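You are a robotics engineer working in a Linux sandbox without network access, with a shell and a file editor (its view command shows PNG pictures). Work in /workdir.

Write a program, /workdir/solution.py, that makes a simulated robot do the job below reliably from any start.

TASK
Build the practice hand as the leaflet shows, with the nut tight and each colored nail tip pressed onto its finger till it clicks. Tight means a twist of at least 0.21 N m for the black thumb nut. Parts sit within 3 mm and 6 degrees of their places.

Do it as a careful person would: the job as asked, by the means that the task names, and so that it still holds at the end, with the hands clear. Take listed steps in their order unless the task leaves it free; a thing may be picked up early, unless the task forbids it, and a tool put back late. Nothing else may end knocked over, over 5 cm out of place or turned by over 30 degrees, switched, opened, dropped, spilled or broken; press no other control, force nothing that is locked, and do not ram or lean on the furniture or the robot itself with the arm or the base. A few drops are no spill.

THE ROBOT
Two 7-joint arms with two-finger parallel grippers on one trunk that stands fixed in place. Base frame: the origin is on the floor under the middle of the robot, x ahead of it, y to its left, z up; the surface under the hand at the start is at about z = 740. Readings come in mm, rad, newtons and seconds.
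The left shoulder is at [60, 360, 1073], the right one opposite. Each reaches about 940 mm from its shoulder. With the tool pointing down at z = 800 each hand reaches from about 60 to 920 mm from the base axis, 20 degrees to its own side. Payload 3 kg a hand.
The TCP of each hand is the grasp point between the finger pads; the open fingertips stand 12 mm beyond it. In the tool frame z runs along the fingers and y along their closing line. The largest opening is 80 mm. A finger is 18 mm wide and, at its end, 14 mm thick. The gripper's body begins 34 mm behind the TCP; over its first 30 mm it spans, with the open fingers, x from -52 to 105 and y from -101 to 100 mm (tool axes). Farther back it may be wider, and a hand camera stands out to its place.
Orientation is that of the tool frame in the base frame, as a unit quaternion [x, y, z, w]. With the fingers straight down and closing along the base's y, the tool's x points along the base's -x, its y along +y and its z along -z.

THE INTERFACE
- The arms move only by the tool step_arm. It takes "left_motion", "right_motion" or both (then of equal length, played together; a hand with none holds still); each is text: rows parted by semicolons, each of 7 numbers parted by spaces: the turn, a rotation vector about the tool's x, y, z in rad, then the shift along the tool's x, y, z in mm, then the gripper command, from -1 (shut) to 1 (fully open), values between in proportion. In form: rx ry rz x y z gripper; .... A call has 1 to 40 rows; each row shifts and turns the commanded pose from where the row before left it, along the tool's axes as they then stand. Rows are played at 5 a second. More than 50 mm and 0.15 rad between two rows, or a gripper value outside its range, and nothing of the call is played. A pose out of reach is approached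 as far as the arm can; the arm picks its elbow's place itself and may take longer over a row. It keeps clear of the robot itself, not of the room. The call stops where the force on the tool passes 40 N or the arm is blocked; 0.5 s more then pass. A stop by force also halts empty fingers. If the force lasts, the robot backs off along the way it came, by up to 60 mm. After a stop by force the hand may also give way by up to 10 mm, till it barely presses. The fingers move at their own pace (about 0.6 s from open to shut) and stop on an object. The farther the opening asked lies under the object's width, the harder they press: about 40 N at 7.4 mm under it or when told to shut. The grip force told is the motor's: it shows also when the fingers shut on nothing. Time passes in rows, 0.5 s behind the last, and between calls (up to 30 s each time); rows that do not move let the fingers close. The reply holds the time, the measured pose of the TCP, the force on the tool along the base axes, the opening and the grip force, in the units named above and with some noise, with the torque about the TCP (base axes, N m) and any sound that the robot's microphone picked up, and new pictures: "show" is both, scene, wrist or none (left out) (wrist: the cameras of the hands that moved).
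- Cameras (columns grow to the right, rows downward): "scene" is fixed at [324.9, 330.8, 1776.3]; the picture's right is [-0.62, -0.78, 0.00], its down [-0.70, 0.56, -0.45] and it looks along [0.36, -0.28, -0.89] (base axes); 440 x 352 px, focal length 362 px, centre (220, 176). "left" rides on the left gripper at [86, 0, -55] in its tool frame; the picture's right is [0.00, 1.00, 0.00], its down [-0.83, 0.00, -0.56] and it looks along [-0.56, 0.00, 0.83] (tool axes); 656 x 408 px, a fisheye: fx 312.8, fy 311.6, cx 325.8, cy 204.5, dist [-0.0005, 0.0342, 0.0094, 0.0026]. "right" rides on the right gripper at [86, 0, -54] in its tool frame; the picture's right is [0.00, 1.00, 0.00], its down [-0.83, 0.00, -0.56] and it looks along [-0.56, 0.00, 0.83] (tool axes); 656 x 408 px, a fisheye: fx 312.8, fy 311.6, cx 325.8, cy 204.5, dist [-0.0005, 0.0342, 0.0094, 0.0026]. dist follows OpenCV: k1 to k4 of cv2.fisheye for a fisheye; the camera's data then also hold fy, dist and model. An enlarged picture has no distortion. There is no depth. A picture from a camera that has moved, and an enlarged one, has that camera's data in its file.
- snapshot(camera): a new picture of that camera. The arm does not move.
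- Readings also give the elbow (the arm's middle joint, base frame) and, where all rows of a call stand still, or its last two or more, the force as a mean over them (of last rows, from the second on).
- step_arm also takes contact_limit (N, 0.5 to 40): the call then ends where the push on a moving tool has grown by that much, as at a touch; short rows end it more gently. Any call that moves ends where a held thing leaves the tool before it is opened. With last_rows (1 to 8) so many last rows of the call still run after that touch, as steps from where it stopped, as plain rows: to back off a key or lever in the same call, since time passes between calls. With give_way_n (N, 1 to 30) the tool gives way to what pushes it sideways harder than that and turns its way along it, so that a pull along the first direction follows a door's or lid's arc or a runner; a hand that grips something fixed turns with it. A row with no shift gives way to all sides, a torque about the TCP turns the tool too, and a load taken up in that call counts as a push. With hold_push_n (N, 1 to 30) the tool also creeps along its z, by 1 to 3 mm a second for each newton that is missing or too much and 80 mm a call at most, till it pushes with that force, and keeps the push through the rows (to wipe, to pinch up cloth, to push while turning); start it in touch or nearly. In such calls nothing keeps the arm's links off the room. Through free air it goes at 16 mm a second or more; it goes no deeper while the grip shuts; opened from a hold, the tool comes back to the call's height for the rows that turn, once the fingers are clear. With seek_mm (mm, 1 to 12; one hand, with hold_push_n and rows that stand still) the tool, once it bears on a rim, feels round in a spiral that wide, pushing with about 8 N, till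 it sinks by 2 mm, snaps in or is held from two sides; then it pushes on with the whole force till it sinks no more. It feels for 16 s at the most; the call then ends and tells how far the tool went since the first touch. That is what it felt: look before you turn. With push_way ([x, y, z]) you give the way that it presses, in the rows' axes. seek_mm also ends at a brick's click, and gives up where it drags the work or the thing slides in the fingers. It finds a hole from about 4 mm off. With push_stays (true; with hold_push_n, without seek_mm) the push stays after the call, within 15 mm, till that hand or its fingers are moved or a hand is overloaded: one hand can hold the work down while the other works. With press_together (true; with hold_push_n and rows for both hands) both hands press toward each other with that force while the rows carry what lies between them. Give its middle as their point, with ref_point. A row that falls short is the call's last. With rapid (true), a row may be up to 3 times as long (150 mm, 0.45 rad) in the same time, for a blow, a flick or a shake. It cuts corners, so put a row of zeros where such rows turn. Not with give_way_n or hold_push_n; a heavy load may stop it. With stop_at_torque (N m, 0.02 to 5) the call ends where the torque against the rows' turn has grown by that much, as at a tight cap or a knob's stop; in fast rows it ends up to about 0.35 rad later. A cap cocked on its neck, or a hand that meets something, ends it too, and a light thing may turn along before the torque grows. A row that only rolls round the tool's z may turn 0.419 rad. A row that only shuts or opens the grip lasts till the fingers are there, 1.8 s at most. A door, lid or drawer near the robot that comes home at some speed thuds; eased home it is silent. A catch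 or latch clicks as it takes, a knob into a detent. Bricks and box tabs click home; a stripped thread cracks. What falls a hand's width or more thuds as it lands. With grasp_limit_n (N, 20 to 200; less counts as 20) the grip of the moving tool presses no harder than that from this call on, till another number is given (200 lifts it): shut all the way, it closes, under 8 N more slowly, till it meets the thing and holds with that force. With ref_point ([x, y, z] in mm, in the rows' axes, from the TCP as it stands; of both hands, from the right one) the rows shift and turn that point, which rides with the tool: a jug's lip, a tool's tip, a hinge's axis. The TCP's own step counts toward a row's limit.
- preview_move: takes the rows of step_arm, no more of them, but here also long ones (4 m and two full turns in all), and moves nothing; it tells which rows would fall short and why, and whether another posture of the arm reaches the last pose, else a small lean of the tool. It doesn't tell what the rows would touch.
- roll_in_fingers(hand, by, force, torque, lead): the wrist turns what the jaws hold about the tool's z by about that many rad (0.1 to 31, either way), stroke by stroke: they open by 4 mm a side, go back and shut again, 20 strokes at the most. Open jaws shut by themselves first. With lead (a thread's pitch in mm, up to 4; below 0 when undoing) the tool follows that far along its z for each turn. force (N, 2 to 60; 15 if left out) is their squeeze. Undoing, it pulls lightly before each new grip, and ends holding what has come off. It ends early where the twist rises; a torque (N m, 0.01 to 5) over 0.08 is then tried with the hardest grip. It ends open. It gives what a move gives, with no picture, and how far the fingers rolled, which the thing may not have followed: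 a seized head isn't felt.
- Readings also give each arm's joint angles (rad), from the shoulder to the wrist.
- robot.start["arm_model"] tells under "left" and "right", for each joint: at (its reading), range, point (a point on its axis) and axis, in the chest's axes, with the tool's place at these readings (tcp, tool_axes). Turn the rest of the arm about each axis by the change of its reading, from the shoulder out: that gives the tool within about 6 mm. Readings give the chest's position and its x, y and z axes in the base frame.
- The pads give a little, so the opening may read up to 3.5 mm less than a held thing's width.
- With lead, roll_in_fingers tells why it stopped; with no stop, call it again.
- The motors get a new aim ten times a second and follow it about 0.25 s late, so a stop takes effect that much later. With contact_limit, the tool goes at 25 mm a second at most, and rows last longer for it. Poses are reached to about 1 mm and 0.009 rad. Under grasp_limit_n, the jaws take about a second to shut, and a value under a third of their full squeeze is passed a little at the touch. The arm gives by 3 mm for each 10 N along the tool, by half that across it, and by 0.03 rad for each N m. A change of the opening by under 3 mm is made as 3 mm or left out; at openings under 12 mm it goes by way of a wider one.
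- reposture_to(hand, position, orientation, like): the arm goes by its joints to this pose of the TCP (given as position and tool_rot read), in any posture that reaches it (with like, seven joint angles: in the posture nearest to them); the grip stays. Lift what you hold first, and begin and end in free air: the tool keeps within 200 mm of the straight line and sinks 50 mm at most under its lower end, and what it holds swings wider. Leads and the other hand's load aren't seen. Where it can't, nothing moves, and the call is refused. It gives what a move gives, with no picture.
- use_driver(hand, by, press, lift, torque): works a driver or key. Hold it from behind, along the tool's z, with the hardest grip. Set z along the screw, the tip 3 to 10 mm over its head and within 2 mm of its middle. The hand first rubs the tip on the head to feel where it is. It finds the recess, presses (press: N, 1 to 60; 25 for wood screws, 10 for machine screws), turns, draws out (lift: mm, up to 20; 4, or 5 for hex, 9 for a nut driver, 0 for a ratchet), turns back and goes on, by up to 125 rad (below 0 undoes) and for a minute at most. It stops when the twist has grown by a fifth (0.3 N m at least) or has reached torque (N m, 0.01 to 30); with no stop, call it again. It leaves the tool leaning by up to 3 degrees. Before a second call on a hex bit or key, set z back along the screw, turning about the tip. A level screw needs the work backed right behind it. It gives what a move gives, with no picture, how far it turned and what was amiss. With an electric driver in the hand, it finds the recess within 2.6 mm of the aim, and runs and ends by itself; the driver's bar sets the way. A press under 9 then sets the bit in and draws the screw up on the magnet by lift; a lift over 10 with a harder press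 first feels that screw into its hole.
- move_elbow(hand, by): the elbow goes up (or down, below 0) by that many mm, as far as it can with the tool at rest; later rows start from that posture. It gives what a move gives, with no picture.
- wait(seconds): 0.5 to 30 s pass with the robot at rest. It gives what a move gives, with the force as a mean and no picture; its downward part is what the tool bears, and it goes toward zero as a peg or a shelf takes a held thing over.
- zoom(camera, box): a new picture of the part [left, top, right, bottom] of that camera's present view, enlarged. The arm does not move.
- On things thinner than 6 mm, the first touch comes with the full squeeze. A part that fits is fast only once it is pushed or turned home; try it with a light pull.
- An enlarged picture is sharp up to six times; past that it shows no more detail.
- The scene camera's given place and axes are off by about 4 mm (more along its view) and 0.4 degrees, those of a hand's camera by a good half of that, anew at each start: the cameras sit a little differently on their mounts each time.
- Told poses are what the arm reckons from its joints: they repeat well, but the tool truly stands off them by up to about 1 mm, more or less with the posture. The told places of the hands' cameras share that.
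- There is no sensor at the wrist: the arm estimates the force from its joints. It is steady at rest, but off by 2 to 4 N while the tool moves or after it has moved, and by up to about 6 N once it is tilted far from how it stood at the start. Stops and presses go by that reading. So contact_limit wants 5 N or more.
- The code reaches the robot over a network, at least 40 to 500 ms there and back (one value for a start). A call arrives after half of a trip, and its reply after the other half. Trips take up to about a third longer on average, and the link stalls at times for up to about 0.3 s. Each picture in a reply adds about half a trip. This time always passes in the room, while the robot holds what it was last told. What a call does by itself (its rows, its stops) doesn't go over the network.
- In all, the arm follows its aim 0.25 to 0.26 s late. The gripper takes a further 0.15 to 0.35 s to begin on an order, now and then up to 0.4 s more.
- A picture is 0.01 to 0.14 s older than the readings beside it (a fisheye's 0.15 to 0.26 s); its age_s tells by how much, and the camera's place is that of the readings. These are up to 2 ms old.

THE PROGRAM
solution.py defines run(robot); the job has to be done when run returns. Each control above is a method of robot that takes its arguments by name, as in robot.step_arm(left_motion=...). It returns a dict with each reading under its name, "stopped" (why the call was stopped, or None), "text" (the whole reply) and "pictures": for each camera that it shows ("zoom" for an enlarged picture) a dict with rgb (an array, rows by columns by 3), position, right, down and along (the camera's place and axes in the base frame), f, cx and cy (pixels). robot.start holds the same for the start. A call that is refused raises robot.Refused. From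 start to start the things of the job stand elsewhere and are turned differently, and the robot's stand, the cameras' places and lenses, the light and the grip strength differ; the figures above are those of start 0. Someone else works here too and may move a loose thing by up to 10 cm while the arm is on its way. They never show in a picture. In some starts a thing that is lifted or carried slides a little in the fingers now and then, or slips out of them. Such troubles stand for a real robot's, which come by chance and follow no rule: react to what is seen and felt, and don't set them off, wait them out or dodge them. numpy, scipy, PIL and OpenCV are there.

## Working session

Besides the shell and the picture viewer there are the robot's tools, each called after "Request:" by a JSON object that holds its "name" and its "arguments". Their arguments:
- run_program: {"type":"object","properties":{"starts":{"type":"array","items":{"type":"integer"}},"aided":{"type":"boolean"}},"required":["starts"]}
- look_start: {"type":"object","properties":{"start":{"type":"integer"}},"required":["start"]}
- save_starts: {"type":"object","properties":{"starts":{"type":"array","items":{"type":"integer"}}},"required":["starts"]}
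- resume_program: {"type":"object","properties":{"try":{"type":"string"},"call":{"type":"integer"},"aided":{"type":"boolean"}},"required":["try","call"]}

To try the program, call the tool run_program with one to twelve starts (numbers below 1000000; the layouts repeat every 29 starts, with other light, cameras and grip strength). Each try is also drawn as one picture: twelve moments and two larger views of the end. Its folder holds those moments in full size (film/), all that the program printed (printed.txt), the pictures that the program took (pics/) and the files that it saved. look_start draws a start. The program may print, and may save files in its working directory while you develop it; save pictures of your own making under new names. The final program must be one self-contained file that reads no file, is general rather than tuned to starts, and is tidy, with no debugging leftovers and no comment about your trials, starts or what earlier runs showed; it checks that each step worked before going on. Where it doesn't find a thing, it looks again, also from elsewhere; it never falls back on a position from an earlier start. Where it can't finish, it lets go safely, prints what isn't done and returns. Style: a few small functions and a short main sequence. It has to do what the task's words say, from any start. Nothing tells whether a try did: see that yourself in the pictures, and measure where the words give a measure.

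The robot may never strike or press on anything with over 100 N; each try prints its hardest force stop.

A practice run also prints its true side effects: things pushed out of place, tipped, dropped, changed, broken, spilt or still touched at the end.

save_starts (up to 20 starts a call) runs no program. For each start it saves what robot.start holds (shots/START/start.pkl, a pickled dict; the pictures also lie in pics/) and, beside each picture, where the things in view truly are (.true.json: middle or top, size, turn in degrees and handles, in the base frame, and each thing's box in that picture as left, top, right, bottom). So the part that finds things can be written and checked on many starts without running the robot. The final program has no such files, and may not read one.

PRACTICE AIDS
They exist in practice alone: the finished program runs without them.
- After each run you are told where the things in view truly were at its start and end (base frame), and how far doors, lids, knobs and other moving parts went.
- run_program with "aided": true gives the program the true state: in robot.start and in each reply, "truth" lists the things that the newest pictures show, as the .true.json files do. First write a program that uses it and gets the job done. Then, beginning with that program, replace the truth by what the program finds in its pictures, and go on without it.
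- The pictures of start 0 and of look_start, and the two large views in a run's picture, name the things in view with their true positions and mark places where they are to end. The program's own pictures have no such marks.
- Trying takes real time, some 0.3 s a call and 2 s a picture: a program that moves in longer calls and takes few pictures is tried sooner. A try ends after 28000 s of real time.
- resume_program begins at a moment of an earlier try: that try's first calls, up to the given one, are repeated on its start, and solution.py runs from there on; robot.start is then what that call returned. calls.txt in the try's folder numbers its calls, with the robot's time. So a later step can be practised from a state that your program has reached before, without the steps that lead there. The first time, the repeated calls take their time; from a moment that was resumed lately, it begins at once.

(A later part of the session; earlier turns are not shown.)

```bash
cd /workdir; cat src/g_pick.py
```

```text
# ---------------------------------------------------------------- picking parts up

@dataclass
class Handling:
    places: tuple   # where along it the jaws can take it; the first is the one to build it in
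    height: float   # of these places
    yaws: tuple     # of the gripper as it builds the part in, the better one first
    rims: tuple     # how high over its seat it meets the edges of its pins or its slot
    hover: tuple    # from how far ahead of its seat and how high over it the camera sees both


HANDLING = {
    'palm': Handling((33, 44), 10, (180,), (STUD_TOP, COVER_TOP), (50, STUD_TOP + 10)),
    'cover': Handling((33, 44), 6, (180,), (STUD_TOP - PALM_TOP, COVER_TOP - PALM_TOP), (50, STUD_TOP - PALM_TOP + 10)),
    'nut': Handling((0,), 8, tuple(range(0, 360, 20)), (STUD_TOP - COVER_TOP,), (0, 40)),
    **{name: Handling((-at, -15, -30, 8 - FINGERS[name].length), 7, (180, 0) if name == 'thumb' else (180,), (6,), (0, 16))
       for name, at in (('index', 28), ('thumb', 30), ('little', 24), ('ring', 64), ('middle', 70))},
    **{colour: Handling((-3,), 5.5, (0, 180), (4,), (0, 26)) for colour in NAILS},
}
BITE = frame(z=-7)   # the place between the pads that does the holding


@dataclass
class Way:
    """How an arm takes hold of a part."""
    arm: Arm
    grip: np.ndarray   # the gripper's pose in the part's frame once the jaws are shut
    pose: np.ndarray   # where the open gripper goes
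    opening: float


def base_of(name):
    return NAILS.get(name, 'palm' if name in FINGERS else 'stand')


def seat(bench, name):
    """Where the part is to end."""
    base = base_of(name)
    pose = bench.placed[base].pose if base in bench.placed else seat(bench, base)
    if name in NAILS:
        return pose @ frame(FINGERS[base].peg, 0, NAIL_BED)
    if name in FINGERS:
        return pose @ slot_pose(name) @ frame(z=PAD_TOP, rz=FINGERS[name].splay)
    return pose @ frame(z={'palm': 0, 'cover': PALM_TOP, 'nut': COVER_TOP}[name])


def seated_gripper(bench, arm, name, held):
    """Where the gripper has to be for a part that it holds like this to sit in its seat."""
    pose = seat(bench, name) @ inv(held)
    if name == 'nut':
        pose = frame(*seat(bench, name)[:3, 3], rz=arm.wrist_zero(pose) + 45 * arm.outward + heading(held)) @ inv(held)
    return pose


def roll_of(name, pose):
    """How far a part is rolled over, on its long axis if it has one; a slant does not count."""
    if name == 'nut':
        return 90 * round(np.arctan2(norm(pose[2, :2]), pose[2, 2]) / (np.pi / 2))
    roll = np.degrees(np.arctan2(pose[2, 1], pose[2, 2]))
    if name in NAILS:
        return 180 * (abs(roll) > 90)
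    return roll if name in FINGERS and abs(roll) > 8 else 0


def grip_on(name, yaw, pitch=0, place=None, roll=0):
    """The gripper's pose in the frame of a part that it holds from above while that lies in this roll."""
    how = HANDLING[name]
    spot = frame(how.places[0] if place is None else place, 0, how.height, rz=yaw)
    return SHAPES[name].rolled(-roll) @ spot @ frame(ry=pitch) @ inv(BITE)


def between_jaws(shape, grip):
    """The points of a part that lie between the jaws of a gripper with this pose in its frame."""
    return shape.cloud[abs(apply(inv(grip), shape.cloud)[:, 0]) < 10]


def span(shape, grip):
    return 2 * abs(apply(inv(grip), between_jaws(shape, grip))[:, 1]).max()


def stance(bench, arm, part, grip, points, skew=np.eye(4)):
    """The way to this grip, with the jaws raised till they are free; None unless they reach the part's lower third."""
    open_grip = grip @ BITE @ skew @ inv(BITE)
    pose = part.pose @ open_grip
    if arm.spare_reach(pose) < 0 or span(part.shape, open_grip) > 72:
        return None
    heights = apply(part.pose, between_jaws(part.shape, grip))[:, 2]
    for play in (14, 7):
        opening, way = min(80, span(part.shape, open_grip) + play), None
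        for lift in (5, 4, 3, 2, 1, 0):
            there = raised(pose, lift)
            tips = lowest(there, jaw_boxes(opening))
            if min(tips - .5, lowest(there, GRIPPER_BODY) - 6) < bench.table or collides(there, opening, points, 5):
                break
            if tips < heights.min() + np.ptp(heights) / 3:
                way = Way(arm, grip, there, opening)
        if way:
            return way
    return None


def direct_grips(bench, name):
    """(cost, arm, grip) for each way of holding the part in which it can be built in."""
    how, things = HANDLING[name], np.vstack([bench.assembly(), outline(bench.placed['leaflet'])])
    for arm, yaw, pitch in product(bench.arms, how.yaws, (0,) if name == 'nut' else range(-15, 16, 3)):
        grip = grip_on(name, yaw, pitch)
        end = seated_gripper(bench, arm, name, inv(grip))
        if arm.spare_reach(end) >= 0 and not collides(end, span(SHAPES[name], grip), things[things[:, 2] > end[2, 3] + 12], 5):
            yield abs(pitch) + 8 * how.yaws.index(yaw) * (name != 'nut') + max(0, 5 - arm.spare_reach(end) / 6), arm, grip


def best_way(bench, part, grips, points):
    """The best way that there is to one of these (cost, arm, grip), or None."""
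    def cost(choice):
        pose = part.pose @ choice[2]
        return choice[0] + max(0, 5 - choice[1].spare_reach(pose) / 6) + abs(heading(pose)) / 90
    return next(filter(None, (stance(bench, arm, part, grip, points) for _, arm, grip in sorted(grips, key=cost))), None)


def awkward_ways(bench, name, part, points):
    """Each way to lift the part at all, the mildest first; leaning into a rolled finger begins to turn it up."""
    def cost(pitch, lean, swivel, place):
        return abs(pitch) + 2.5 * abs(lean - wanted) + abs(swivel) * (.5 + abs(place - part.shape.middle[0]) / 50)
    how, roll = HANDLING[name], roll_of(name, part.pose)
    wanted = np.clip(roll, -12, 12) * (name in FINGERS)
    yaws, pitches = how.yaws if name == 'nut' else (0, 180), range(-15, 16, 3) if name in NAILS else range(-36, 37, 3)
    swivels = range(-60, 61, 15) if name in FINGERS else (0, -12, 12) if name in ('palm', 'cover') else (0,)
    choices = sorted(product(pitches, (0,) if name in NAILS else range(-12, 13, 6), swivels, how.places), key=lambda choice: cost(*choice))
    for (pitch, lean, swivel, place), yaw, arm in product(choices, yaws, bench.arms):
        skew = frame(ry=-pitch) @ frame(rz=swivel) @ frame(ry=pitch)
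        way = stance(bench, arm, part, grip_on(name, yaw, pitch, place, roll - lean), points, skew)
        if way:
            yield way


def bare_places(bench, name, near, points):
    """Level poses with room round them for the part and the jaws, the nearest first."""
    shape = SHAPES[name]
    places = grid((440, 700), (-420, 420), bench.table, 30)
    places = places[KDTree(points[:, :2]).query(places[:, :2])[0] > norm(np.ptp(shape.cloud[:, :2], axis=0)) / 2 + 30]
    poses = [frame(*place, rz=yaw) @ frame(*-shape.middle[:2]) for place in places for yaw in range(0, 360, 30)]
    near = near @ shape.rolled(-roll_of(name, near))
    return sorted(poses, key=lambda pose: norm((pose - near)[:2, 3]) + abs(wrap(heading(pose) - heading(near))) / 2)


def obstacles(bench, part):
    """Points on all that the gripper must not touch when it takes this part; its shadow does not count."""
    loose = bench.clutter[KDTree(outline(part)[:, :2]).query(bench.clutter[:, :2])[0] > 14]
    return np.vstack([loose + (0, 0, 6), loose - (0, 0, 4), *map(outline, bench.placed.values())])


def grasp(bench, name, part, way):
    """Takes the part after a look from above and another from between the jaws, and lifts it a little."""
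    arm, before, offset = way.arm, centre(part), inv(part.pose) @ way.pose
    arm.opening, part.doubt = way.opening, (1.5, 1.5, .8, .01, .01, 2)
    bench.travel(arm, raised(way.pose, 80))
    locate(arm.zoom(outline(part)), [part, arm.jaws(), *bench.known()])
    if part.support < .5 or norm(centre(part) - before) > 6:
        raise Lost('it has been moved')
    there = part.pose @ offset
    bench.fumbles += 1
    arm.move(there @ frame(z=24), step=15)
    arm.move(there, step=3, contact_limit=9)
    if arm.pose[2, 3] > there[2, 3] + 2.5:
        raise Lost('something is in the way of the jaws')
    locate(arm.zoom(outline(part)), [part, arm.jaws(), *bench.known()])
    truth(name,part.pose) #D
    if part.support < .35:
        raise Lost('it has been moved')
    if norm((part.pose @ offset - arm.pose)[:3, 3] * (1, 1, 2)) > 1.5:
        log('  correct',(part.pose @ offset - arm.pose)[:3, 3]) #D
        arm.move(part.pose @ offset, step=3, contact_limit=7)
    x, _, z = apply(inv(arm.pose @ BITE) @ part.pose @ way.grip, BITE[:3, 3])
    arm.set_jaws(0)
    if not .6 < arm.read('width') / span(part.shape, way.grip) < 1.2:
        arm.let_go(way.opening)
        raise Lost('the jaws did not get it')
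    arm.held = Body(part.shape, frame(x, 0, z) @ inv(way.grip))
    bench.clutter = bench.clutter[KDTree(outline(part)[:, :2]).query(bench.clutter[:, :2])[0] > 14 * (name not in NAILS)]
    arm.move(raised(arm.pose, 8), step=3)
    bench.fumbles = 0


def hold_in_view(bench, arm, name, view):
    """Finds how the part lies in the jaws, where it may have slid."""
    part, doubt = None, (1.5, .4, .3 if name in NAILS else 1, .5, 1.5, .6)
    for slides, sags in (((0,), (0, -4, 4)), ((0, -5, 5, -10, 10), (0, -6, 6, -12, 12)), ((0,), range(-40, 41, 8))):
        starts = [view.gripper @ frame(x) @ BITE @ frame(ry=sag) @ inv(BITE) @ arm.held.pose for x in slides for sag in sags]
        rival = best_fit(view, SHAPES[name], starts, doubt, [arm.jaws(), *bench.known()])
        part = rival if part is None or rival.support > part.support + .03 else part
        if part.support > (.92 if name in NAILS else .8):
            break
    log('measure',name,'slid',vector(inv(BITE)@inv(view.gripper)@part.pose@inv(arm.held.pose)@BITE),'sup %.2f'%part.support); truth(name,part.pose) #D
    if part.support > .5:
        arm.held.pose = inv(view.gripper) @ part.pose
    return part


def good_place(bench, name, arm, grip, places, points):
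    """The pose in the first of these places in which the arm can let the part go, so that it is easy to get at; or None."""
    shape, roll = SHAPES[name], roll_of(name, inv(grip))
    lying = shape.rolled(roll - np.clip(roll, -20, 20) * (name in FINGERS))
    lying = raised(lying, -min(lowest(lying, [shape.cloud]), lowest(lying @ grip, GRIPPER_BODY) - 6.5,
                               lowest(lying @ grip, jaw_boxes(span(shape, grip) + 7)) - 1))
    grips = sorted(direct_grips(bench, name), key=lambda choice: choice[0])
    grips = [choice for choice in grips if choice[0] < grips[0][0] + 4]
    for place in places:
        there = place @ lying @ grip
        if arm.spare_reach(there) > 20 and not collides(there, span(shape, grip) + 14, points, 5) \
                and best_way(bench, Body(shape, place), grips, points):
            return place @ lying
    return None


def set_aside(bench, arm, name):
    """Lays the part in the jaws on the table; a rolled finger is turned toward upright as far as the gripper can lean."""
    part, grip = Body(arm.held.shape, arm.pose @ arm.held.pose), inv(arm.held.pose)
    points = obstacles(bench, part)
    pose = good_place(bench, name, arm, grip, bare_places(bench, name, part.pose, points), points)
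    if pose is None:
        raise Failed('there is no room to lay it down')
    log('ASIDE',name,vector(pose),'roll %.0f'%roll_of(name,pose),'drop %.1f'%(lowest(pose,[part.shape.cloud])-bench.table)) #D
    bench.travel(arm, raised(pose @ grip, 18))
    arm.move(raised(pose @ grip, -4), step=3, contact_limit=6)
    log('  down',arm.pose[2,3]-(pose@grip)[2,3],'gap %.1f'%(lowest(arm.pose@arm.held.pose,[part.shape.cloud])-bench.table)) #D
    arm.let_go(arm.read('width') + 14)
    bench.guesses[name].insert(0, raised(pose, -lowest(pose, [part.shape.cloud]) + bench.table))


def roll_in_jaws(bench, arm):
    """Finds how far the closing jaws have rolled the part."""
    shape, pose = arm.held.shape, arm.pose @ arm.held.pose
    view = arm.zoom(apply(pose, shape.cloud))
    part = best_fit(view, shape, [pose @ shape.rolled(roll) for roll in range(-45, 46, 15)], (1.5, 1, 1.5, 6, 2, 1),
                    [arm.jaws(), *bench.known()])
    log('ROLLINJAWS',vector(inv(pose)@part.pose),'sup %.2f'%part.support); truth(_name(part),part.pose) #D
    if part.support > .6:
        arm.held.pose = inv(view.gripper) @ part.pose


def transfer(bench, name, part, points):
    """Takes the part in any way there is and lays it down where it is easy to get at; tells whether there was a way."""
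    places = bare_places(bench, name, part.pose, points)
    for way in islice(awkward_ways(bench, name, part, points), 12):
        if good_place(bench, name, way.arm, way.grip, places, points) is not None:
            log('TRANSFER',name,way.arm.side,'roll %.0f'%roll_of(name,part.pose),'grip',vector(way.grip),'there',vector(inv(part.pose@way.grip)@way.pose),'open %.0f'%way.opening) #D
            grasp(bench, name, part, way)
            if name in FINGERS and roll_of(name, inv(way.grip)):
                roll_in_jaws(bench, way.arm)
            set_aside(bench, way.arm, name)
            return True
    return False


def drag_ways(bench, name, part, points):
    """Each (arm, pose, shift) to draw a part along by its top, the best first; a nut on its rim is to tip onto its collar."""
    def cost(shift):
        crowding = sum(np.mean(1 / (1 + walls.query(cloud + share * shift)[0])) for share in shares[1:])
        return crowding + (name == 'nut') * shift @ part.pose[:3, 2] / 40
    cloud, shares = outline(part), (0, .125, .5, 1)
    walls = KDTree(points[points[:, 2] > cloud[:, 2].min() + 3])
    top = frame(*centre(part)[:2], cloud[norm((cloud - centre(part))[:, :2], axis=1) < 6, 2].max())
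    shifts, yaws = sorted(circle(0, 40, 0, 24)[1:], key=cost)[:8], sorted(range(-165, 181, 15), key=abs)
    for shift, pitch, yaw, arm, side in product(shifts, range(0, 37, 6), yaws, bench.arms, (1, -1)):
        pose = top @ frame(rz=yaw) @ frame(ry=side * pitch) @ frame(-side * 7, 0, TIP)
        stops = [frame(*share * shift) @ pose for share in shares]
        if lowest(pose, GRIPPER_BODY) > bench.table + 9 and all(
                arm.spare_reach(stop) > 0 and not collides(stop, 0, points, 5) for stop in stops):
            log('DRAG',name,arm.side,'pitch',side*pitch,'side',side,'yaw',yaw,'way',shift,'top',top[:3,3]) #D
            yield arm, pose, frame(*shift)


def drag_out(bench, name, part, points):
    """Presses the shut jaws on a part that they cannot take as it lies, and draws it into the open."""
    arm, pose, shift = next(drag_ways(bench, name, part, points), (None,) * 3)
    if arm is None:
        raise Failed('there is no way to get at it')
    arm.opening = 0
    bench.travel(arm, raised(pose, 14))
    arm.move(raised(pose, -4), step=2, contact_limit=6)
    log('  touch',(arm.pose-pose)[:3,3]) #D
    pressed = raised(arm.pose, -2)
    arm.move(pressed, shift @ pressed, step=3)
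    log('  dragged',(arm.pose-pose)[:3,3],arm.read('force')) #D
    arm.move(raised(arm.pose, 30), step=6)
    bench.guesses[name].insert(0, shift @ part.pose)
    bench.upset.add(name)


def hand_over(bench, name, part, points):
    """Turns a nail tip or the nut over by passing it to the other hand; tells whether there was room to take it."""
    grips = [grip_on(name, yaw, 0, part.shape.middle[0], 180) for yaw in HANDLING[name].yaws]
    way = best_way(bench, part, list(product([0], bench.arms, grips)), points)
    if way is None:
        return False
    giver, taker = way.arm, next(arm for arm in bench.arms if arm is not way.arm)
    log('HAND',name,giver.side) #D
    grasp(bench, name, part, way)
    meeting = frame(480, 0, bench.table + 135)
    bench.travel(giver, meeting @ frame(rx=-90 * giver.outward) @ inv(BITE))
    hold_in_view(bench, giver, name, giver.zoom(apply(giver.pose @ giver.held.pose, part.shape.cloud)))
    if abs(centre(giver.held)[0]) > 2.5:
        raise Lost('it has slid in the jaws')
    there = giver.pose @ frame(*centre(giver.held), rx=180) @ frame(rz=90 * giver.outward) @ inv(BITE)
    taker.opening = 45
    log('  meet',vector(giver.pose),vector(there),giver.read('joint angles')) #D
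    taker.move(raised(there @ frame(z=60), 60), there @ frame(z=60), there @ frame(z=20))
    log('  near',vector(inv(there)@taker.pose),taker.read('joint angles'),taker.reply['text'][-200:]) #D
    taker.move(there, step=4, contact_limit=7)
    log('  there',vector(inv(there)@taker.pose)); save(taker.zoom(),name) #D
    taker.set_jaws(0)
    log('  shut',taker.read('width'),taker.read('force'),giver.read('force')) #D
    if abs(taker.read('width') - np.ptp(part.shape.cloud[:, 0]) + 1) > 3:
        taker.let_go(45)
        raise Lost('the other hand did not get it')
    taker.held = Body(part.shape, inv(taker.pose) @ giver.pose @ giver.held.pose)
    giver.let_go(30)
    save(taker.zoom(),name) #D
    set_aside(bench, taker, name)
    bench.park(taker)
    return True


def pick(bench, name):
    """Gets the part into the jaws of an arm that can build it in."""
    for _ in range(12):
        part = bench.find(name)
        points, roll = obstacles(bench, part), roll_of(name, part.pose)
        on_post = name in NAILS and not roll and abs(part.pose[2, 3] - bench.table - POST_HEIGHT) < 2.5
        on_rim = name == 'nut' and roll == 90
        if on_post or bench.fumbles < 2 and not on_rim:
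            way = not roll and best_way(bench, part, direct_grips(bench, name), points)
            if way:
                grasp(bench, name, part, way)
                return way.arm
            if (hand_over if roll and name not in FINGERS else transfer)(bench, name, part, points):
                continue
        if on_post:
            break
        bench.fumbles = 0
        drag_out(bench, name, part, points)
    raise Failed('there is no way to take it')
```

```bash
cd /workdir; cat src/h_build.py src/i_main.py src/x_hooks.py src/y_*.py; cat lg.sh after.sh ed.py; ls runs | tail -30
```

```text
# ---------------------------------------------------------------- building parts in

def measure(bench, arm, name):
    """Finds the part in the jaws and its seat in one picture, so that the arm's own errors cancel."""
    view, jaws = arm.zoom(), arm.jaws()
    part = Body(SHAPES[name], view.gripper @ arm.held.pose)
    bench.anchor(view, [jaws, part])
    base = base_of(name)
    if base != 'stand':
        bench.placed[base].doubt = (1, 1, .2, .05, .05, 1)
        locate(view, [bench.placed[base], part, jaws, *bench.known(base)])
    if name in NAILS:
        view = arm.zoom(np.vstack([outline(part), apply(seat(bench, name), part.shape.cloud)]))
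        bench.placed[base].doubt = (.5, .5, .1, .05, .05, .2)
        locate(view, [bench.placed[base], part, jaws, *bench.known(base)])
    return hold_in_view(bench, arm, name, view)


def line_up(bench, arm, name):
    """Brings the part near its seat and tells where the gripper has to go from there."""
    ahead, height = HANDLING[name].hover
    hover = raised(seated_gripper(bench, arm, name, arm.held.pose), height) @ frame(ahead)
    if norm(arm.pose[:2, 3] - hover[:2, 3]) > 10:
        bench.travel(arm, hover)
    else:
        arm.move(hover, step=10)
    measure(bench, arm, name)
    goal = seated_gripper(bench, arm, name, arm.held.pose)
    if goal[2, 2] < np.cos(np.radians(24)):
        raise Lost('it has turned in the jaws')
    return goal


def wiggle_in(arm, rim, radius):
    """Sinks past a rim on a star of short strokes, which makes up for the errors of eye and arm."""
    arm.move(raised(rim, 3), step=5, onward=True, contact_limit=9)
    if arm.pose[2, 3] < rim[2, 3] + 5:
        points = [frame(*apply(frame(rz=160 * k), (radius, 0, -.5 - k / 6))) @ rim for k in range(10)]
        arm.move(*points, raised(rim, -2), step=.7 * radius, onward=True)


def click_on(arm):
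    """Presses the nail tip in the jaws down, and tells whether it has clicked."""
    for force in (13, 18, 22):
        if not arm.heard:
            arm.play([[0] * 6] * 10, hold_push_n=force)
    return bool(arm.heard)


def lower(bench, arm, name):
    """Lowers the part in the jaws onto its pins or into its slot."""
    how = HANDLING[name]
    for _ in range(1 if name in NAILS else 3):
        goal, radius = line_up(bench, arm, name), (1.4, 1.9, 2.4)[bench.misses[name] % 3]
        arm.move(raised(goal, how.hover[1]), step=10)
        arm.heard = ''
        for rim in how.rims:
            wiggle_in(arm, raised(goal, rim), radius)
            log('circled',vector(inv(goal)@arm.pose),arm.read('force')) #D
        arm.move(raised(goal, -1), step=2, onward=True, contact_limit=7)
        log('lower',name,radius,'left',vector(inv(goal)@arm.pose),'held',vector(arm.held.pose)) #D
        if name in NAILS:
            if click_on(arm):
                return
        else:
            part = measure(bench, arm, name)
            off = vector(inv(seat(bench, name)) @ part.pose)
            log('off',off) #D
            if off[2] < (9 if name == 'nut' else 2):
                return
        bench.misses[name] += 1
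        arm.move(raised(arm.pose, how.hover[1] - (arm.pose[2, 3] - goal[2, 3])), step=4)
    raise Lost('it does not go in')


def twist(arm, by, torque):
    """Turns the nut by so many rad at most, and tells whether it has taken this torque in N m."""
    arm.reply = arm.robot.roll_in_fingers(hand=arm.side, by=by, force=15, torque=torque, lead=1.25)
    log('rolled',torque,arm.reply.get('fingers rolled'),arm.reply['stopped']) #D
    return 'torque asked' in (arm.reply['stopped'] or '')


def square_up(bench, arm):
    """Sets the jaws upright round the nut if they lean or have wandered off the stud."""
    x, y, z = (seat(bench, 'nut') @ grip_on('nut', 0))[:3, 3]
    upright = frame(x, y, np.clip(arm.pose[2, 3], z, z + 8), rz=heading(arm.pose))
    log('square',vector(inv(upright)@arm.pose)) #D
    if norm(vector(inv(upright) @ arm.pose)) > 3.5:
        arm.set_jaws(50)
        arm.move(upright, step=3, contact_limit=9)


def tighten(bench, arm):
    """Spins the nut down and pulls it tight, less hard if the jaws slide; tells whether it is as tight as asked."""
    arm.held = None
    for _ in range(7):
        square_up(bench, arm)
        if twist(arm, 25, .15) and any(twist(arm, 1, torque) for torque in (.3, .27, .24)):
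            return True
    return False


def check(bench, arm, name):
    """Makes sure that the part has stayed in its seat."""
    arm.opening = 60
    arm.move(raised(arm.pose, 10))
    view, jaws = arm.zoom(), arm.jaws()
    bench.anchor(view, [jaws, Body(SHAPES[name], seat(bench, name))])
    part = Body(SHAPES[name], seat(bench, name), (1, 1, 1, 1, 1, 2))
    locate(view, [part, jaws, *bench.known()])
    off = vector(inv(seat(bench, name)) @ part.pose)
    log(name,'OFF',off,'sup %.2f'%part.support); truth(name,part.pose) #D
    if part.support < .5 or norm(off[:3]) > 3 or off[2] > 2.2:
        raise Failed('it is not down on the cover') if name == 'nut' else Lost('it has not stayed in its seat', part.pose)
    bench.placed[name] = part


def build_in(bench, name):
    """Takes one part from where it lies to its seat."""
    arm = pick(bench, name)
    lower(bench, arm, name)
    loose = name == 'nut' and not tighten(bench, arm)
    arm.let_go()
    if loose:
        raise Failed('it does not get tight')
    check(bench, arm, name)


def fetch_out(bench, name):
    """Moves a part that lies close behind the stand, while there is nothing on that to hinder the gripper."""
    for guess in bench.guesses[name][:1]:
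        x, y, _ = apply(inv(bench.placed['stand'].pose) @ guess, SHAPES[name].middle)
        if x > 62 and abs(y) < 120:
            part = bench.find(name)
            transfer(bench, name, part, obstacles(bench, part))


# ---------------------------------------------------------------- the job

def insist(step, bench, name):
    """Does a step with a part, and starts it over whenever the part gets lost on the way."""
    log('=====',step.__name__,name) #D
    _TAG[0]=name #D
    for _ in range(12):
        try:
            for arm in bench.arms:
                if arm.held:
                    set_aside(bench, arm, name)
            return step(bench, name)
        except Lost as trouble:
            reason, *whereabouts = trouble.args
            print(f'{name}: {reason}; looking for it again')
            log('LOST',name,reason) #D
            bench.guesses[name][:0] = whereabouts
            bench.upset.add(name)
    raise Failed('it gets lost again and again')


def prepare(bench):
    """Finds what lies where and how the cameras sit, and clears the gap behind the stand."""
    if not any(bench.survey(shift) for shift in OUTLOOKS):
        raise Failed('the stand or the leaflet is nowhere to be seen')
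    for arm in reversed(bench.arms):
        if not any(bench.calibrate(arm, turn) for turn in (0, 25, -20)):
            raise Failed(f'the {arm.side} camera does not make out the stand')
    dump(bench,'cal') #D
    for name in PARTS[:-len(NAILS)]:
        with suppress(Failed):
            insist(fetch_out, bench, name)


def withdraw(bench):
    """Lays down whatever is still in the jaws and takes both arms away."""
    for arm in bench.arms:
        if arm.held:
            with suppress(Failed, Lost):
                set_aside(bench, arm, next(name for name in PARTS if SHAPES[name] is arm.held.shape))
    for arm in bench.arms:
        bench.park(arm)


def run(robot):
    bench = Bench(robot)
    try:
        prepare(bench)
        for name in PARTS:
            insist(build_in, bench, name)
            dump(bench,name) #D
        print('The hand is built.')
    except (Failed, Lost, robot.Refused) as trouble:
        log('EXC',tb()) #D
        print('Not done:', ', '.join(name for name in PARTS if name not in bench.placed), '-', trouble.args[0])
    finally:
        _end(bench) #D
        withdraw(bench)


# ======== dev hooks
import sys, pickle, time, traceback
np.set_printoptions(precision=2,suppress=True,linewidth=220)
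_LOG=open('log.txt','a'); _N=[0,0]; _TAG=['']
def log(*a): print('[%d]'%_N[1],*a,file=_LOG,flush=True)
def _name(b): return next((k for k,s in SHAPES.items() if s is b.shape),'jaws' if b.shape.lines else 'mount')
_locate=locate
def note(view,bodies,before=None):
    if not hasattr(view,'n'):
        _N[0]+=1; view.n=_N[0]; view.fits=[]; p=view.picture
        cv2.imwrite('v%03d.png'%view.n,np.asarray(p['rgb'])[:,:,::-1])
    view.fits.append([(_name(b),p0,b.pose,b.doubt,b.support,abs(b.shape.lines[0][0,1])*2-19.2 if _name(b)=='jaws' else 0) for b,p0 in zip(bodies,before or [b.pose for b in bodies])])
    pickle.dump(dict(pic={k:v for k,v in view.picture.items() if k!='rgb'},gripper=view.gripper,mount=view.mount.pose,fits=view.fits,tag=_TAG[0]),open('v%03d.pkl'%view.n,'wb'))
_Q=[0]
def locate(view,bodies):
    before=[b.pose for b in bodies]; _locate(view,bodies); note(view,bodies,before)
    if not _Q[0]:
      for b,p0 in zip(bodies,before):
        if any(b.doubt): log('  fit v%d'%view.n,_name(b),'moved',vector(inv(p0)@b.pose),'at',vector(b.pose),'sup %.2f'%b.support)
_best_fit=best_fit
def best_fit(view,shape,poses,doubt,others):
    _Q[0]=1; b=_best_fit(view,shape,poses,doubt,others); _Q[0]=0
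    if b: note(view,[b,*others]); log('  best v%d'%view.n,_name(b),'of',len(poses),'at',vector(b.pose),'sup %.2f'%b.support)
    return b
_TR={}
_TN={'palm':'practice hand palm','cover':'practice hand cover','nut':'black thumb nut','thumb':'practice thumb',**{k:'practice %s finger'%k for k in('index','middle','ring','little')},**{c:c+' nail tip' for c in NAILS}}
def truth(name,pose):
    t=_TR.get(_TN[name])
    if t:
        s=SHAPES[name]; V=np.vstack(s.solids+s.blocks); c=apply(pose,(V.min(0)+V.max(0))/2)
        log('   TRUTH',name,'mine-true',c-t['centre'],'yaw %.1f'%wrap(heading(pose)-t['yaw']-90),'tilt',t['tilt'],'true',t['centre'],t['yaw'],t['foot_top_z'])
class Spy:
    def __init__(s,r): s.r=r; s.start=r.start; s.Refused=r.Refused
    def __getattr__(s,k):
        def f(**kw):
            out=getattr(s.r,k)(**kw); _N[1]+=1
            for t in out.get('truth') or []: _TR[t['name']]=t
            h='left' if 'left_motion' in kw or kw.get('hand')=='left' else 'right'
            if k in('step_arm','roll_in_fingers'):
                extra={a:b for a,b in out.items() if not a.startswith(('left','right','chest','pictures','text','time_s','stopped','stops so','truth'))}
                opt={a:b for a,b in kw.items() if 'motion' not in a}
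                if out['stopped'] or opt or extra or 'sound' in out['text'] or 'heard' in out['text']: log('   ',k,h,opt,'t',out['time_s'],out[h+'_position'],'F',out[h+'_force'],'w',out[h+'_width'],'STOP',out['stopped'],extra)
                s.last=out
            with open('texts.txt','a') as t: print('[%d]'%_N[1],k,{a:str(b)[:60] for a,b in kw.items()},'\n',out.get('text','') if k!='zoom' else '',file=t)
            return out
        return f
def dump(bench,tag):
    pickle.dump(dict(table=bench.table,placed={k:b.pose for k,b in bench.placed.items()},guesses=bench.guesses,clutter=bench.clutter,arms=[(a.mount.pose,a.opening,a.held and (_name(a.held),a.held.pose)) for a in bench.arms]),open('state_%s.pkl'%tag,'wb')); log('STATE',tag)
def restore(bench,f):
    s=pickle.load(open(f,'rb')); bench.table=s['table']; bench.placed={k:Body(SHAPES[k],p) for k,p in s['placed'].items()}; bench.guesses=s['guesses']; bench.clutter=s['clutter']
    for a,(m,o,h) in zip(bench.arms,s['arms']): a.mount.pose=m; a.opening=o; a.held=h and Body(SHAPES[h[0]],h[1])
def resumed(robot,state,start):
    spy=Spy(robot); s0=pickle.load(open('/workdir/shots/%d/start.pkl'%start,'rb')); spy.start={**s0,**{k:v for k,v in robot.start.items() if k not in('pictures','arm_model')}}
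    bench=Bench(spy); restore(bench,'/workdir/runs/'+state); return spy,bench
def save(view,tag):
    _TAG[0]=tag; view.n=_N[0]=_N[0]+1; p=view.picture
    cv2.imwrite('v%03d.png'%view.n,np.asarray(p['rgb'])[:,:,::-1])
    pickle.dump(dict(pic={k:v for k,v in p.items() if k!='rgb'},gripper=view.gripper,mount=view.mount.pose,fits=[[]],tag=tag),open('v%03d.pkl'%view.n,'wb')); view.fits=[]
def tb():
    e=sys.exc_info(); return repr(e[1])[:120]+' @ '+' > '.join('%s:%d'%(f.name,f.lineno) for f in traceback.extract_tb(e[2]))
SEED=2; RANGE=(0,110); CHANCE=lambda n: {'nut':1,'cover':.7,'palm':.5}.get(n,.25 if n in NAILS else .1)
_run2=run
def run(robot):
    bench=Bench(Spy(robot))
    try:
        prepare(bench)
        for name in PARTS:
            try: insist(build_in,bench,name); dump(bench,name)
            except Failed:
                log('EXC',tb()); print('FAILED',name,tb())
                if name not in NAILS: break
    finally: withdraw(bench)
# dev only: lets parts fall on purpose, to practise the recovery
_line_up=line_up; _RNG=[None]; _CUT=[None]; _LEFT={}; _move=Arm.move
def line_up(bench,arm,name):
    if _RNG[0] is None:
        _RNG[0]=np.random.default_rng(SEED+int(abs(arm.robot.start['left_position'][0]+arm.robot.start['right_position'][1])*10))
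        _LEFT.update({n:int(_RNG[0].random()<CHANCE(n)) for n in PARTS})
    if _LEFT.get(name,0)>0: _LEFT[name]-=1; _CUT[0]=(name,_RNG[0].uniform(*RANGE))
    try: return _line_up(bench,arm,name)
    finally: _CUT[0]=None
def _cut_move(arm,*poses,**kw):
    if _CUT[0] and arm.held and len(poses)>4:
        (name,far),_CUT[0]=_CUT[0],None
        fine=[poses[0]]+list(arm.path(poses[0],[arm.stop(p) for p in poses[1:]],4))
        ok=[k for k,p in enumerate(fine) if norm((p-fine[-1])[:2,3])>far]
        if ok:
            n=max(k for k,p in enumerate(poses) if k==0 or norm((p-fine[-1])[:2,3])>far)
            _move(arm,*poses[:n+1],fine[ok[-1]],**kw); log('INJECT',name,'far %.0f'%far,vector(arm.pose@arm.held.pose))
            arm.opening=min(80,arm.read('width')+25); _move(arm,*fine[ok[-1]+1:ok[-1]+5],step=4)
    return _move(arm,*poses,**kw)
Arm.move=_cut_move
_run=run
def _end(bench):
    if 'pink' in bench.placed: log('DONE')
def run(robot):
    try: _run(Spy(robot))
    except Exception: log('CRASH',tb()); raise
#!/bin/bash
# lg.sh run [from]: compact log
sed -e 's/stopped in row \([0-9]*\) ([a-z]* hand): /r\1 /' -e 's/; the commanded pose.*//' -e 's/the force on the tool changed by as much as was asked/contact/' -e 's/(the readings are from after the stop)//' -e 's/  */ /g' -e "s/{'contact_limit': \([0-9]*\)}/cl\1/" -e 's/step_arm //' runs/$1/log.txt | tail -n +${2:-1} | cut -c1-220
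#!/bin/bash
# after.sh run pattern n : log after the last match
n=$(grep -n "$2" runs/$1/log.txt | tail -1 | cut -d: -f1); ./lg.sh $1 $n | head -${3:-40} | cut -c1-180
def sub(f,a,b):
    s=open(f).read(); assert s.count(a)==1,(f,a,s.count(a)); open(f,'w').write(s.replace(a,b))
def between(f,a,b,new):
    s=open(f).read(); i=s.index(a); j=s.index(b,i); open(f,'w').write(s[:i]+new+s[j:])
A,B,C,D,E,F,G,H=['src/%s.py'%n for n in 'a_base b_shapes c_fit d_spot e_arm f_bench g_pick h_build'.split()]
028_start18
028_start19
028_start2
028_start6
028_start7
029_start19
030_start0
030_start10
030_start12
030_start14
030_start19
030_start2
030_start3
030_start4
030_start6
030_start7
030_start8
030_start9
031_start29
031_start30
031_start31
031_start32
031_start33
031_start34
031_start35
031_start36
031_start37
031_start38
031_start39
031_start40
```

```bash
cd /workdir; ./lg.sh 031_start35 | grep -v best | grep -n "LOST\|INJECT\|=====\|EXC\|DRAG\|TRANSFER\|40\.\|passed\|force on" | cut -c1-200 | head -90; cat runs/031_start35/printed.txt | head -40
```

```text
12:[13] ===== fetch_out palm
13:[13] ===== fetch_out index
14:[13] ===== fetch_out thumb
15:[16] TRANSFER thumb left roll 0 grip [-30. 0. 14. 0. 0. 180.] there [-0. 0. 0. -0. 0. -0.] open 33
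18:[21] fit v9 thumb moved [ 0.06 0.03 -0.5 -0. 0. -0. ] at [782.47 121.86 740.64 -0. 0. 136.54] sup 0.98
19:[21] TRUTH thumb mine-true [ 0.69 -0.32 0.49] yaw 0.5 tilt 0 true [798.0, 111.0, 749.0] 46.0 [740.0, 758.0]
22:[24] ASIDE thumb [620.43 235.62 740.15 0. 0. 60. ] roll 0 drop 0.0
25:[28] ===== fetch_out little
26:[28] ===== fetch_out ring
27:[28] ===== fetch_out middle
28:[28] ===== fetch_out cover
29:[28] ===== fetch_out nut
30:[28] ===== build_in palm
31:[35] TRANSFER palm left roll 0 grip [31.9 0. 16.91 0. -9. 0. ] there [ 0. 0. 0. -0. -0. 0.] open 62
34:[40] fit v14 palm moved [ 0.5 0.02 0.48 0. 0. -0.01] at [843.5 300.69 740.14 0. 0. -0.05] sup 1.00
35:[40] TRUTH palm mine-true [ 0.5 -0.32 -0.36] yaw -0.0 tilt 0 true [847.0, 301.0, 749.0] -90.0 [740.0, 758.0]
36:[42] ASIDE palm [522.67 246.21 740.15 0. 0. 0. ] roll 0 drop 0.0
39:[51] fit v16 palm moved [ 0.18 -0.6 -0.1 -0. -0. -0.01] at [523.66 245.19 740.03 -0. -0. 0.39] sup 0.99
42:[54] TRUTH palm mine-true [ 0.63 -0.82 -0.6 ] yaw 0.4 tilt 0 true [527.0, 246.0, 749.0] -90.0 [740.0, 758.0]
43:[57] INJECT palm far 17 [621.93 10.2 816.7 -0. 0. 0.34]
44:[58] LOST palm it slipped out of the jaws
71:[85] ===== build_in index
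72:[92] fit v26 index moved [ 1.18 -0.45 0.36 -0. 0. 0.23] at [496.15 -34.36 740.84 -0. 0. 28.51] sup 0.97
74:[95] fit v27 index moved [ 2.36 -1.76 -0.73 0. -0. -1.85] at [499.07 -34.79 740.12 0. 0. 26.66] sup 0.21
75:[95] TRUTH index mine-true [48.66 31.45 -0.03] yaw -1.3 tilt 0 true [426.0, -76.0, 749.0] -62.0 [740.0, 758.0]
76:[95] LOST index it has been moved
79:[103] EXAMINE index [448.55 -67.51 740.01 0. -0. 28.4 ] sup 0.95 0.94 []
80:[103] TRUTH index mine-true [-1.55 -2.01 -0.14] yaw 0.4 tilt 0 true [426.0, -76.0, 749.0] -62.0 [740.0, 758.0]
81:[106] fit v30 index moved [ 1.17 0.61 0.74 -0. 0. 0.26] at [449.29 -66.41 740.75 -0. 0. 28.66] sup 0.97
83:[109] fit v31 index moved [-0.12 0.05 -0.33 -0. 0. -0.01] at [449.16 -66.42 740.42 -0. 0. 28.65] sup 0.98
84:[109] TRUTH index mine-true [-0.9 -1.03 0.27] yaw 0.7 tilt 0 true [426.0, -76.0, 749.0] -62.0 [740.0, 758.0]
103:[122] ===== build_in thumb
104:[128] fit v36 thumb moved [ 0.17 -0.34 -0.4 -0. 0. -0.18] at [621.07 235.55 740.39 -0. -0. 59.52] sup 0.99
107:[131] TRUTH thumb mine-true [-0.28 -0.78 -0.4 ] yaw 0.5 tilt 0 true [614.0, 218.0, 749.0] -31.0 [740.0, 758.0]
128:[145] ===== build_in little
129:[150] fit v42 little moved [ 0.04 -0.39 -0.21 0. 0. -0. ] at [ 766.47 -131.32 740.23 -0. 0. 166.3 ] sup 0.99
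132:[153] TRUTH little mine-true [ 1.24 -0.02 -0.18] yaw 0.3 tilt 0 true [786.0, -133.0, 749.0] 76.0 [740.0, 758.0]
151:[167] ===== build_in ring
154:[176] fit v49 ring moved [-0.4 0.21 -0.68 -0. -0. -0.04] at [ 610.1 -219.87 740.55 0. 0. -33.33] sup 0.98
155:[176] TRUTH ring mine-true [-1.11 0.66 0.4 ] yaw 0.7 tilt 0 true [588.0, -206.0, 749.0] -124.0 [740.0, 758.0]
176:[190] ===== build_in middle
177:[196] fit v54 middle moved [-0.18 0.31 0.12 -0. 0. -0.06] at [ 536.27 -363.59 740.27 0. 0. -126.77] sup 0.98
179:[199] fit v55 middle moved [ 0.18 0.08 -0.15 0. -0. 0.07] at [ 536.22 -363.79 740.12 0. -0. -126.7 ] sup 0.96
180:[199] TRUTH middle mine-true [ 0.55 0.75 -0.03] yaw 0.3 tilt 0 true [554.0, -340.0, 749.0] 143.0 [740.0, 758.0]
199:[212] ===== build_in cover
203:[221] TRUTH cover mine-true [ 0.45 -0.62 0.44] yaw -0.0 tilt 0 true [620.0, 372.0, 746.0] -56.0 [740.0, 753.0]
204:[224] INJECT cover far 72 [616.77 76.9 812.74 -0. 0. 5.27]
205:[225] LOST cover it slipped out of the jaws
232:[252] ===== build_in nut
233:[257] fit v70 nut moved [-0.24 0.1 0.54 0. -0. -0.1 ] at [748.69 438.57 740.8 0. -0. 96.15] sup 0.88
235:[260] fit v71 nut moved [-0.33 -0.12 -0.36 0. -0. 0.08] at [748.84 438.25 740.45 0. -0. 96.23] sup 0.98
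236:[260] TRUTH nut mine-true [-0.16 0.25 0.45] yaw -164.8 tilt 0 true [749.0, 438.0, 748.0] 171.0 [740.0, 756.0]
237:[263] INJECT nut far 66 [675.2 74.04 821.34 -0.02 -0.17 74.23]
238:[264] LOST nut it slipped out of the jaws
239:[271] fit v73 nut moved [ 0.44 0.98 0.12 -0.11 0.05 0.16] at [729.91 140.94 757.16 177.54 -28.98 0.04] sup 0.87
242:[271] TRUTH nut mine-true [-0.06 1.03 -0.13] yaw -41.1 tilt 180 true [731.0, 141.0, 748.0] 163.0 [740.0, 756.0]
243:[271] DRAG nut left pitch 0 side 1 yaw 0 way [34.64 20. 0. ] top [730.94 142.03 755.87]
250:[282] TRUTH nut mine-true [-0.08 0.69 -0.13] yaw -65.5 tilt 180 true [762.0, 155.0, 748.0] 165.0 [740.0, 756.0]
254:[286] LOST nut something is in the way of the jaws
258:[293] TRUTH nut mine-true [-0.36 0.62 -0.13] yaw 147.7 tilt 180 true [762.0, 155.0, 748.0] 165.0 [740.0, 756.0]
262:[297] LOST nut something is in the way of the jaws
266:[304] TRUTH nut mine-true [ 0.38 0.79 -0.13] yaw 179.2 tilt 180 true [762.0, 155.0, 748.0] 165.0 [740.0, 756.0]
267:[304] DRAG nut left pitch 0 side 1 yaw 0 way [40. -0. 0.] top [762.38 155.79 755.87]
274:[315] TRUTH nut mine-true [ 1.61 1.5 -0.13] yaw -52.3 tilt 180 true [801.0, 154.0, 748.0] 165.0 [740.0, 756.0]
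279:[320] TRUTH nut mine-true [0.07 0.55 0.38] yaw -4.6 tilt 180 true [801.0, 154.0, 748.0] 165.0 [740.0, 756.0]
292:[332] ASIDE nut [468.89 -14.48 740.15 0. 0. -30. ] roll 0 drop 0.0
297:[346] fit v90 nut moved [ 0.3 0.97 0.58 0.51 -0. -0.02] at [469. -13.81 740.78 0.48 0.24 53.51] sup 0.83
300:[346] TRUTH nut mine-true [-0.2 -0.5 -0.13] yaw -5.5 tilt 0 true [470.0, -14.0, 748.0] -31.0 [740.0, 756.0]
301:[349] fit v91 nut moved [ 0.6 0.33 0.72 -0. -0. -0.15] at [469.89 -13.82 740.59 0. -0. 53.38] sup 0.91
303:[352] fit v92 nut moved [ 0.3 -0.24 -0.28 0. 0. -0.15] at [470.26 -13.73 740.31 0. 0. 53.23] sup 0.97
304:[352] TRUTH nut mine-true [0.26 0.27 0.31] yaw -5.8 tilt 0 true [470.0, -14.0, 748.0] -31.0 [740.0, 756.0]
332:[369] ===== build_in red
337:[380] INJECT red far 27 [559.54 60.06 800.56 0.23 0.12 -20.51]
338:[381] LOST red it slipped out of the jaws
340:[388] fit v100 red moved [-0.29 -1.14 -0.19 1.93 0.06 0.14] at [ 464.75 -0.19 749. -40.39 -174.88 2.93] sup 0.96
342:[388] EXAMINE red [ 465.08 0.17 747.7 -40.28 -175.43 0. ] sup 0.93 0.96 []
343:[388] TRUTH red mine-true [ 0.9 0.34 -0.12] yaw 178.0 tilt 180 true [470.0, -3.0, 744.0] -116.0 [740.0, 747.0]
345:[390] fit v101 red moved [ 0.74 -0.66 -1.25 0. -0. 0.18] at [ 464.12 -0.1 748.95 -40.56 -175.37 0. ] sup 1.00
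347:[393] fit v102 red moved [ 0.35 -0.09 0.86 0. 0. -0.01] at [ 463.77 -0.02 748.09 -40.54 -175.37 0. ] sup 0.97
348:[393] TRUTH red mine-true [-0.42 0.13 0.27] yaw 114.6 tilt 180 true [470.0, -3.0, 744.0] -116.0 [740.0, 747.0]
367:[419] fit v107 red moved [ 0.37 -0.28 0.71 -0. -0.76 0.07] at [462.05 -13.46 740.31 1.17 -0.03 177.19] sup 0.99
369:[419] EXAMINE red [462.15 -13.92 740.05 0. -0. 177.12] sup 1.00 0.99 []
370:[419] TRUTH red mine-true [-0.38 -0.25 -0.12] yaw 0.1 tilt 0 true [469.0, -14.0, 744.0] 87.0 [740.0, 747.0]
371:[422] fit v108 red moved [-1.28 -0.3 0.52 -0. 0. 0.46] at [463.44 -13.69 740.58 0. -0. 177.58] sup 1.00
373:[425] fit v109 red moved [ 0.03 -0.25 -0.07 0. 0. 0.24] at [463.42 -13.44 740.5 -0. 0. 177.82] sup 0.97
374:[425] TRUTH red mine-true [0.89 0.31 0.33] yaw 0.8 tilt 0 true [469.0, -14.0, 744.0] 87.0 [740.0, 747.0]
387:[438] LOST red it does not go in
388:[438] ASIDE red [503.38 69.17 740.15 0. 0. -30. ] roll 0 drop 0.0
392:[449] fit v113 red moved [ 0.16 -0.63 -0.71 -0.59 0.92 0.09] at [505.33 68.37 740.4 -0.34 1.05 -29.39] sup 0.99
395:[449] TRUTH red mine-true [-0.49 0.74 -0.21] yaw 0.5 tilt 0 true [501.0, 71.0, 744.0] -120.0 [740.0, 747.0]
palm: it slipped out of the jaws; looking for it again
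index: it has been moved; looking for it again
cover: it slipped out of the jaws; looking for it again
nut: it slipped out of the jaws; looking for it again
nut: something is in the way of the jaws; looking for it again
nut: something is in the way of the jaws; looking for it again
red: it slipped out of the jaws; looking for it again
red: it does not go in; looking for it again
teal: it slipped out of the jaws; looking for it again
orange: it slipped out of the jaws; looking for it again
orange: it slipped out of the jaws; looking for it again
purple: something is in the way of the jaws; looking for it again
purple: something is in the way of the jaws; looking for it again
FAILED purple Failed('there is no way to take it') @ run:1559 > insist:1423 > build_in:1394 > pick:1272
```

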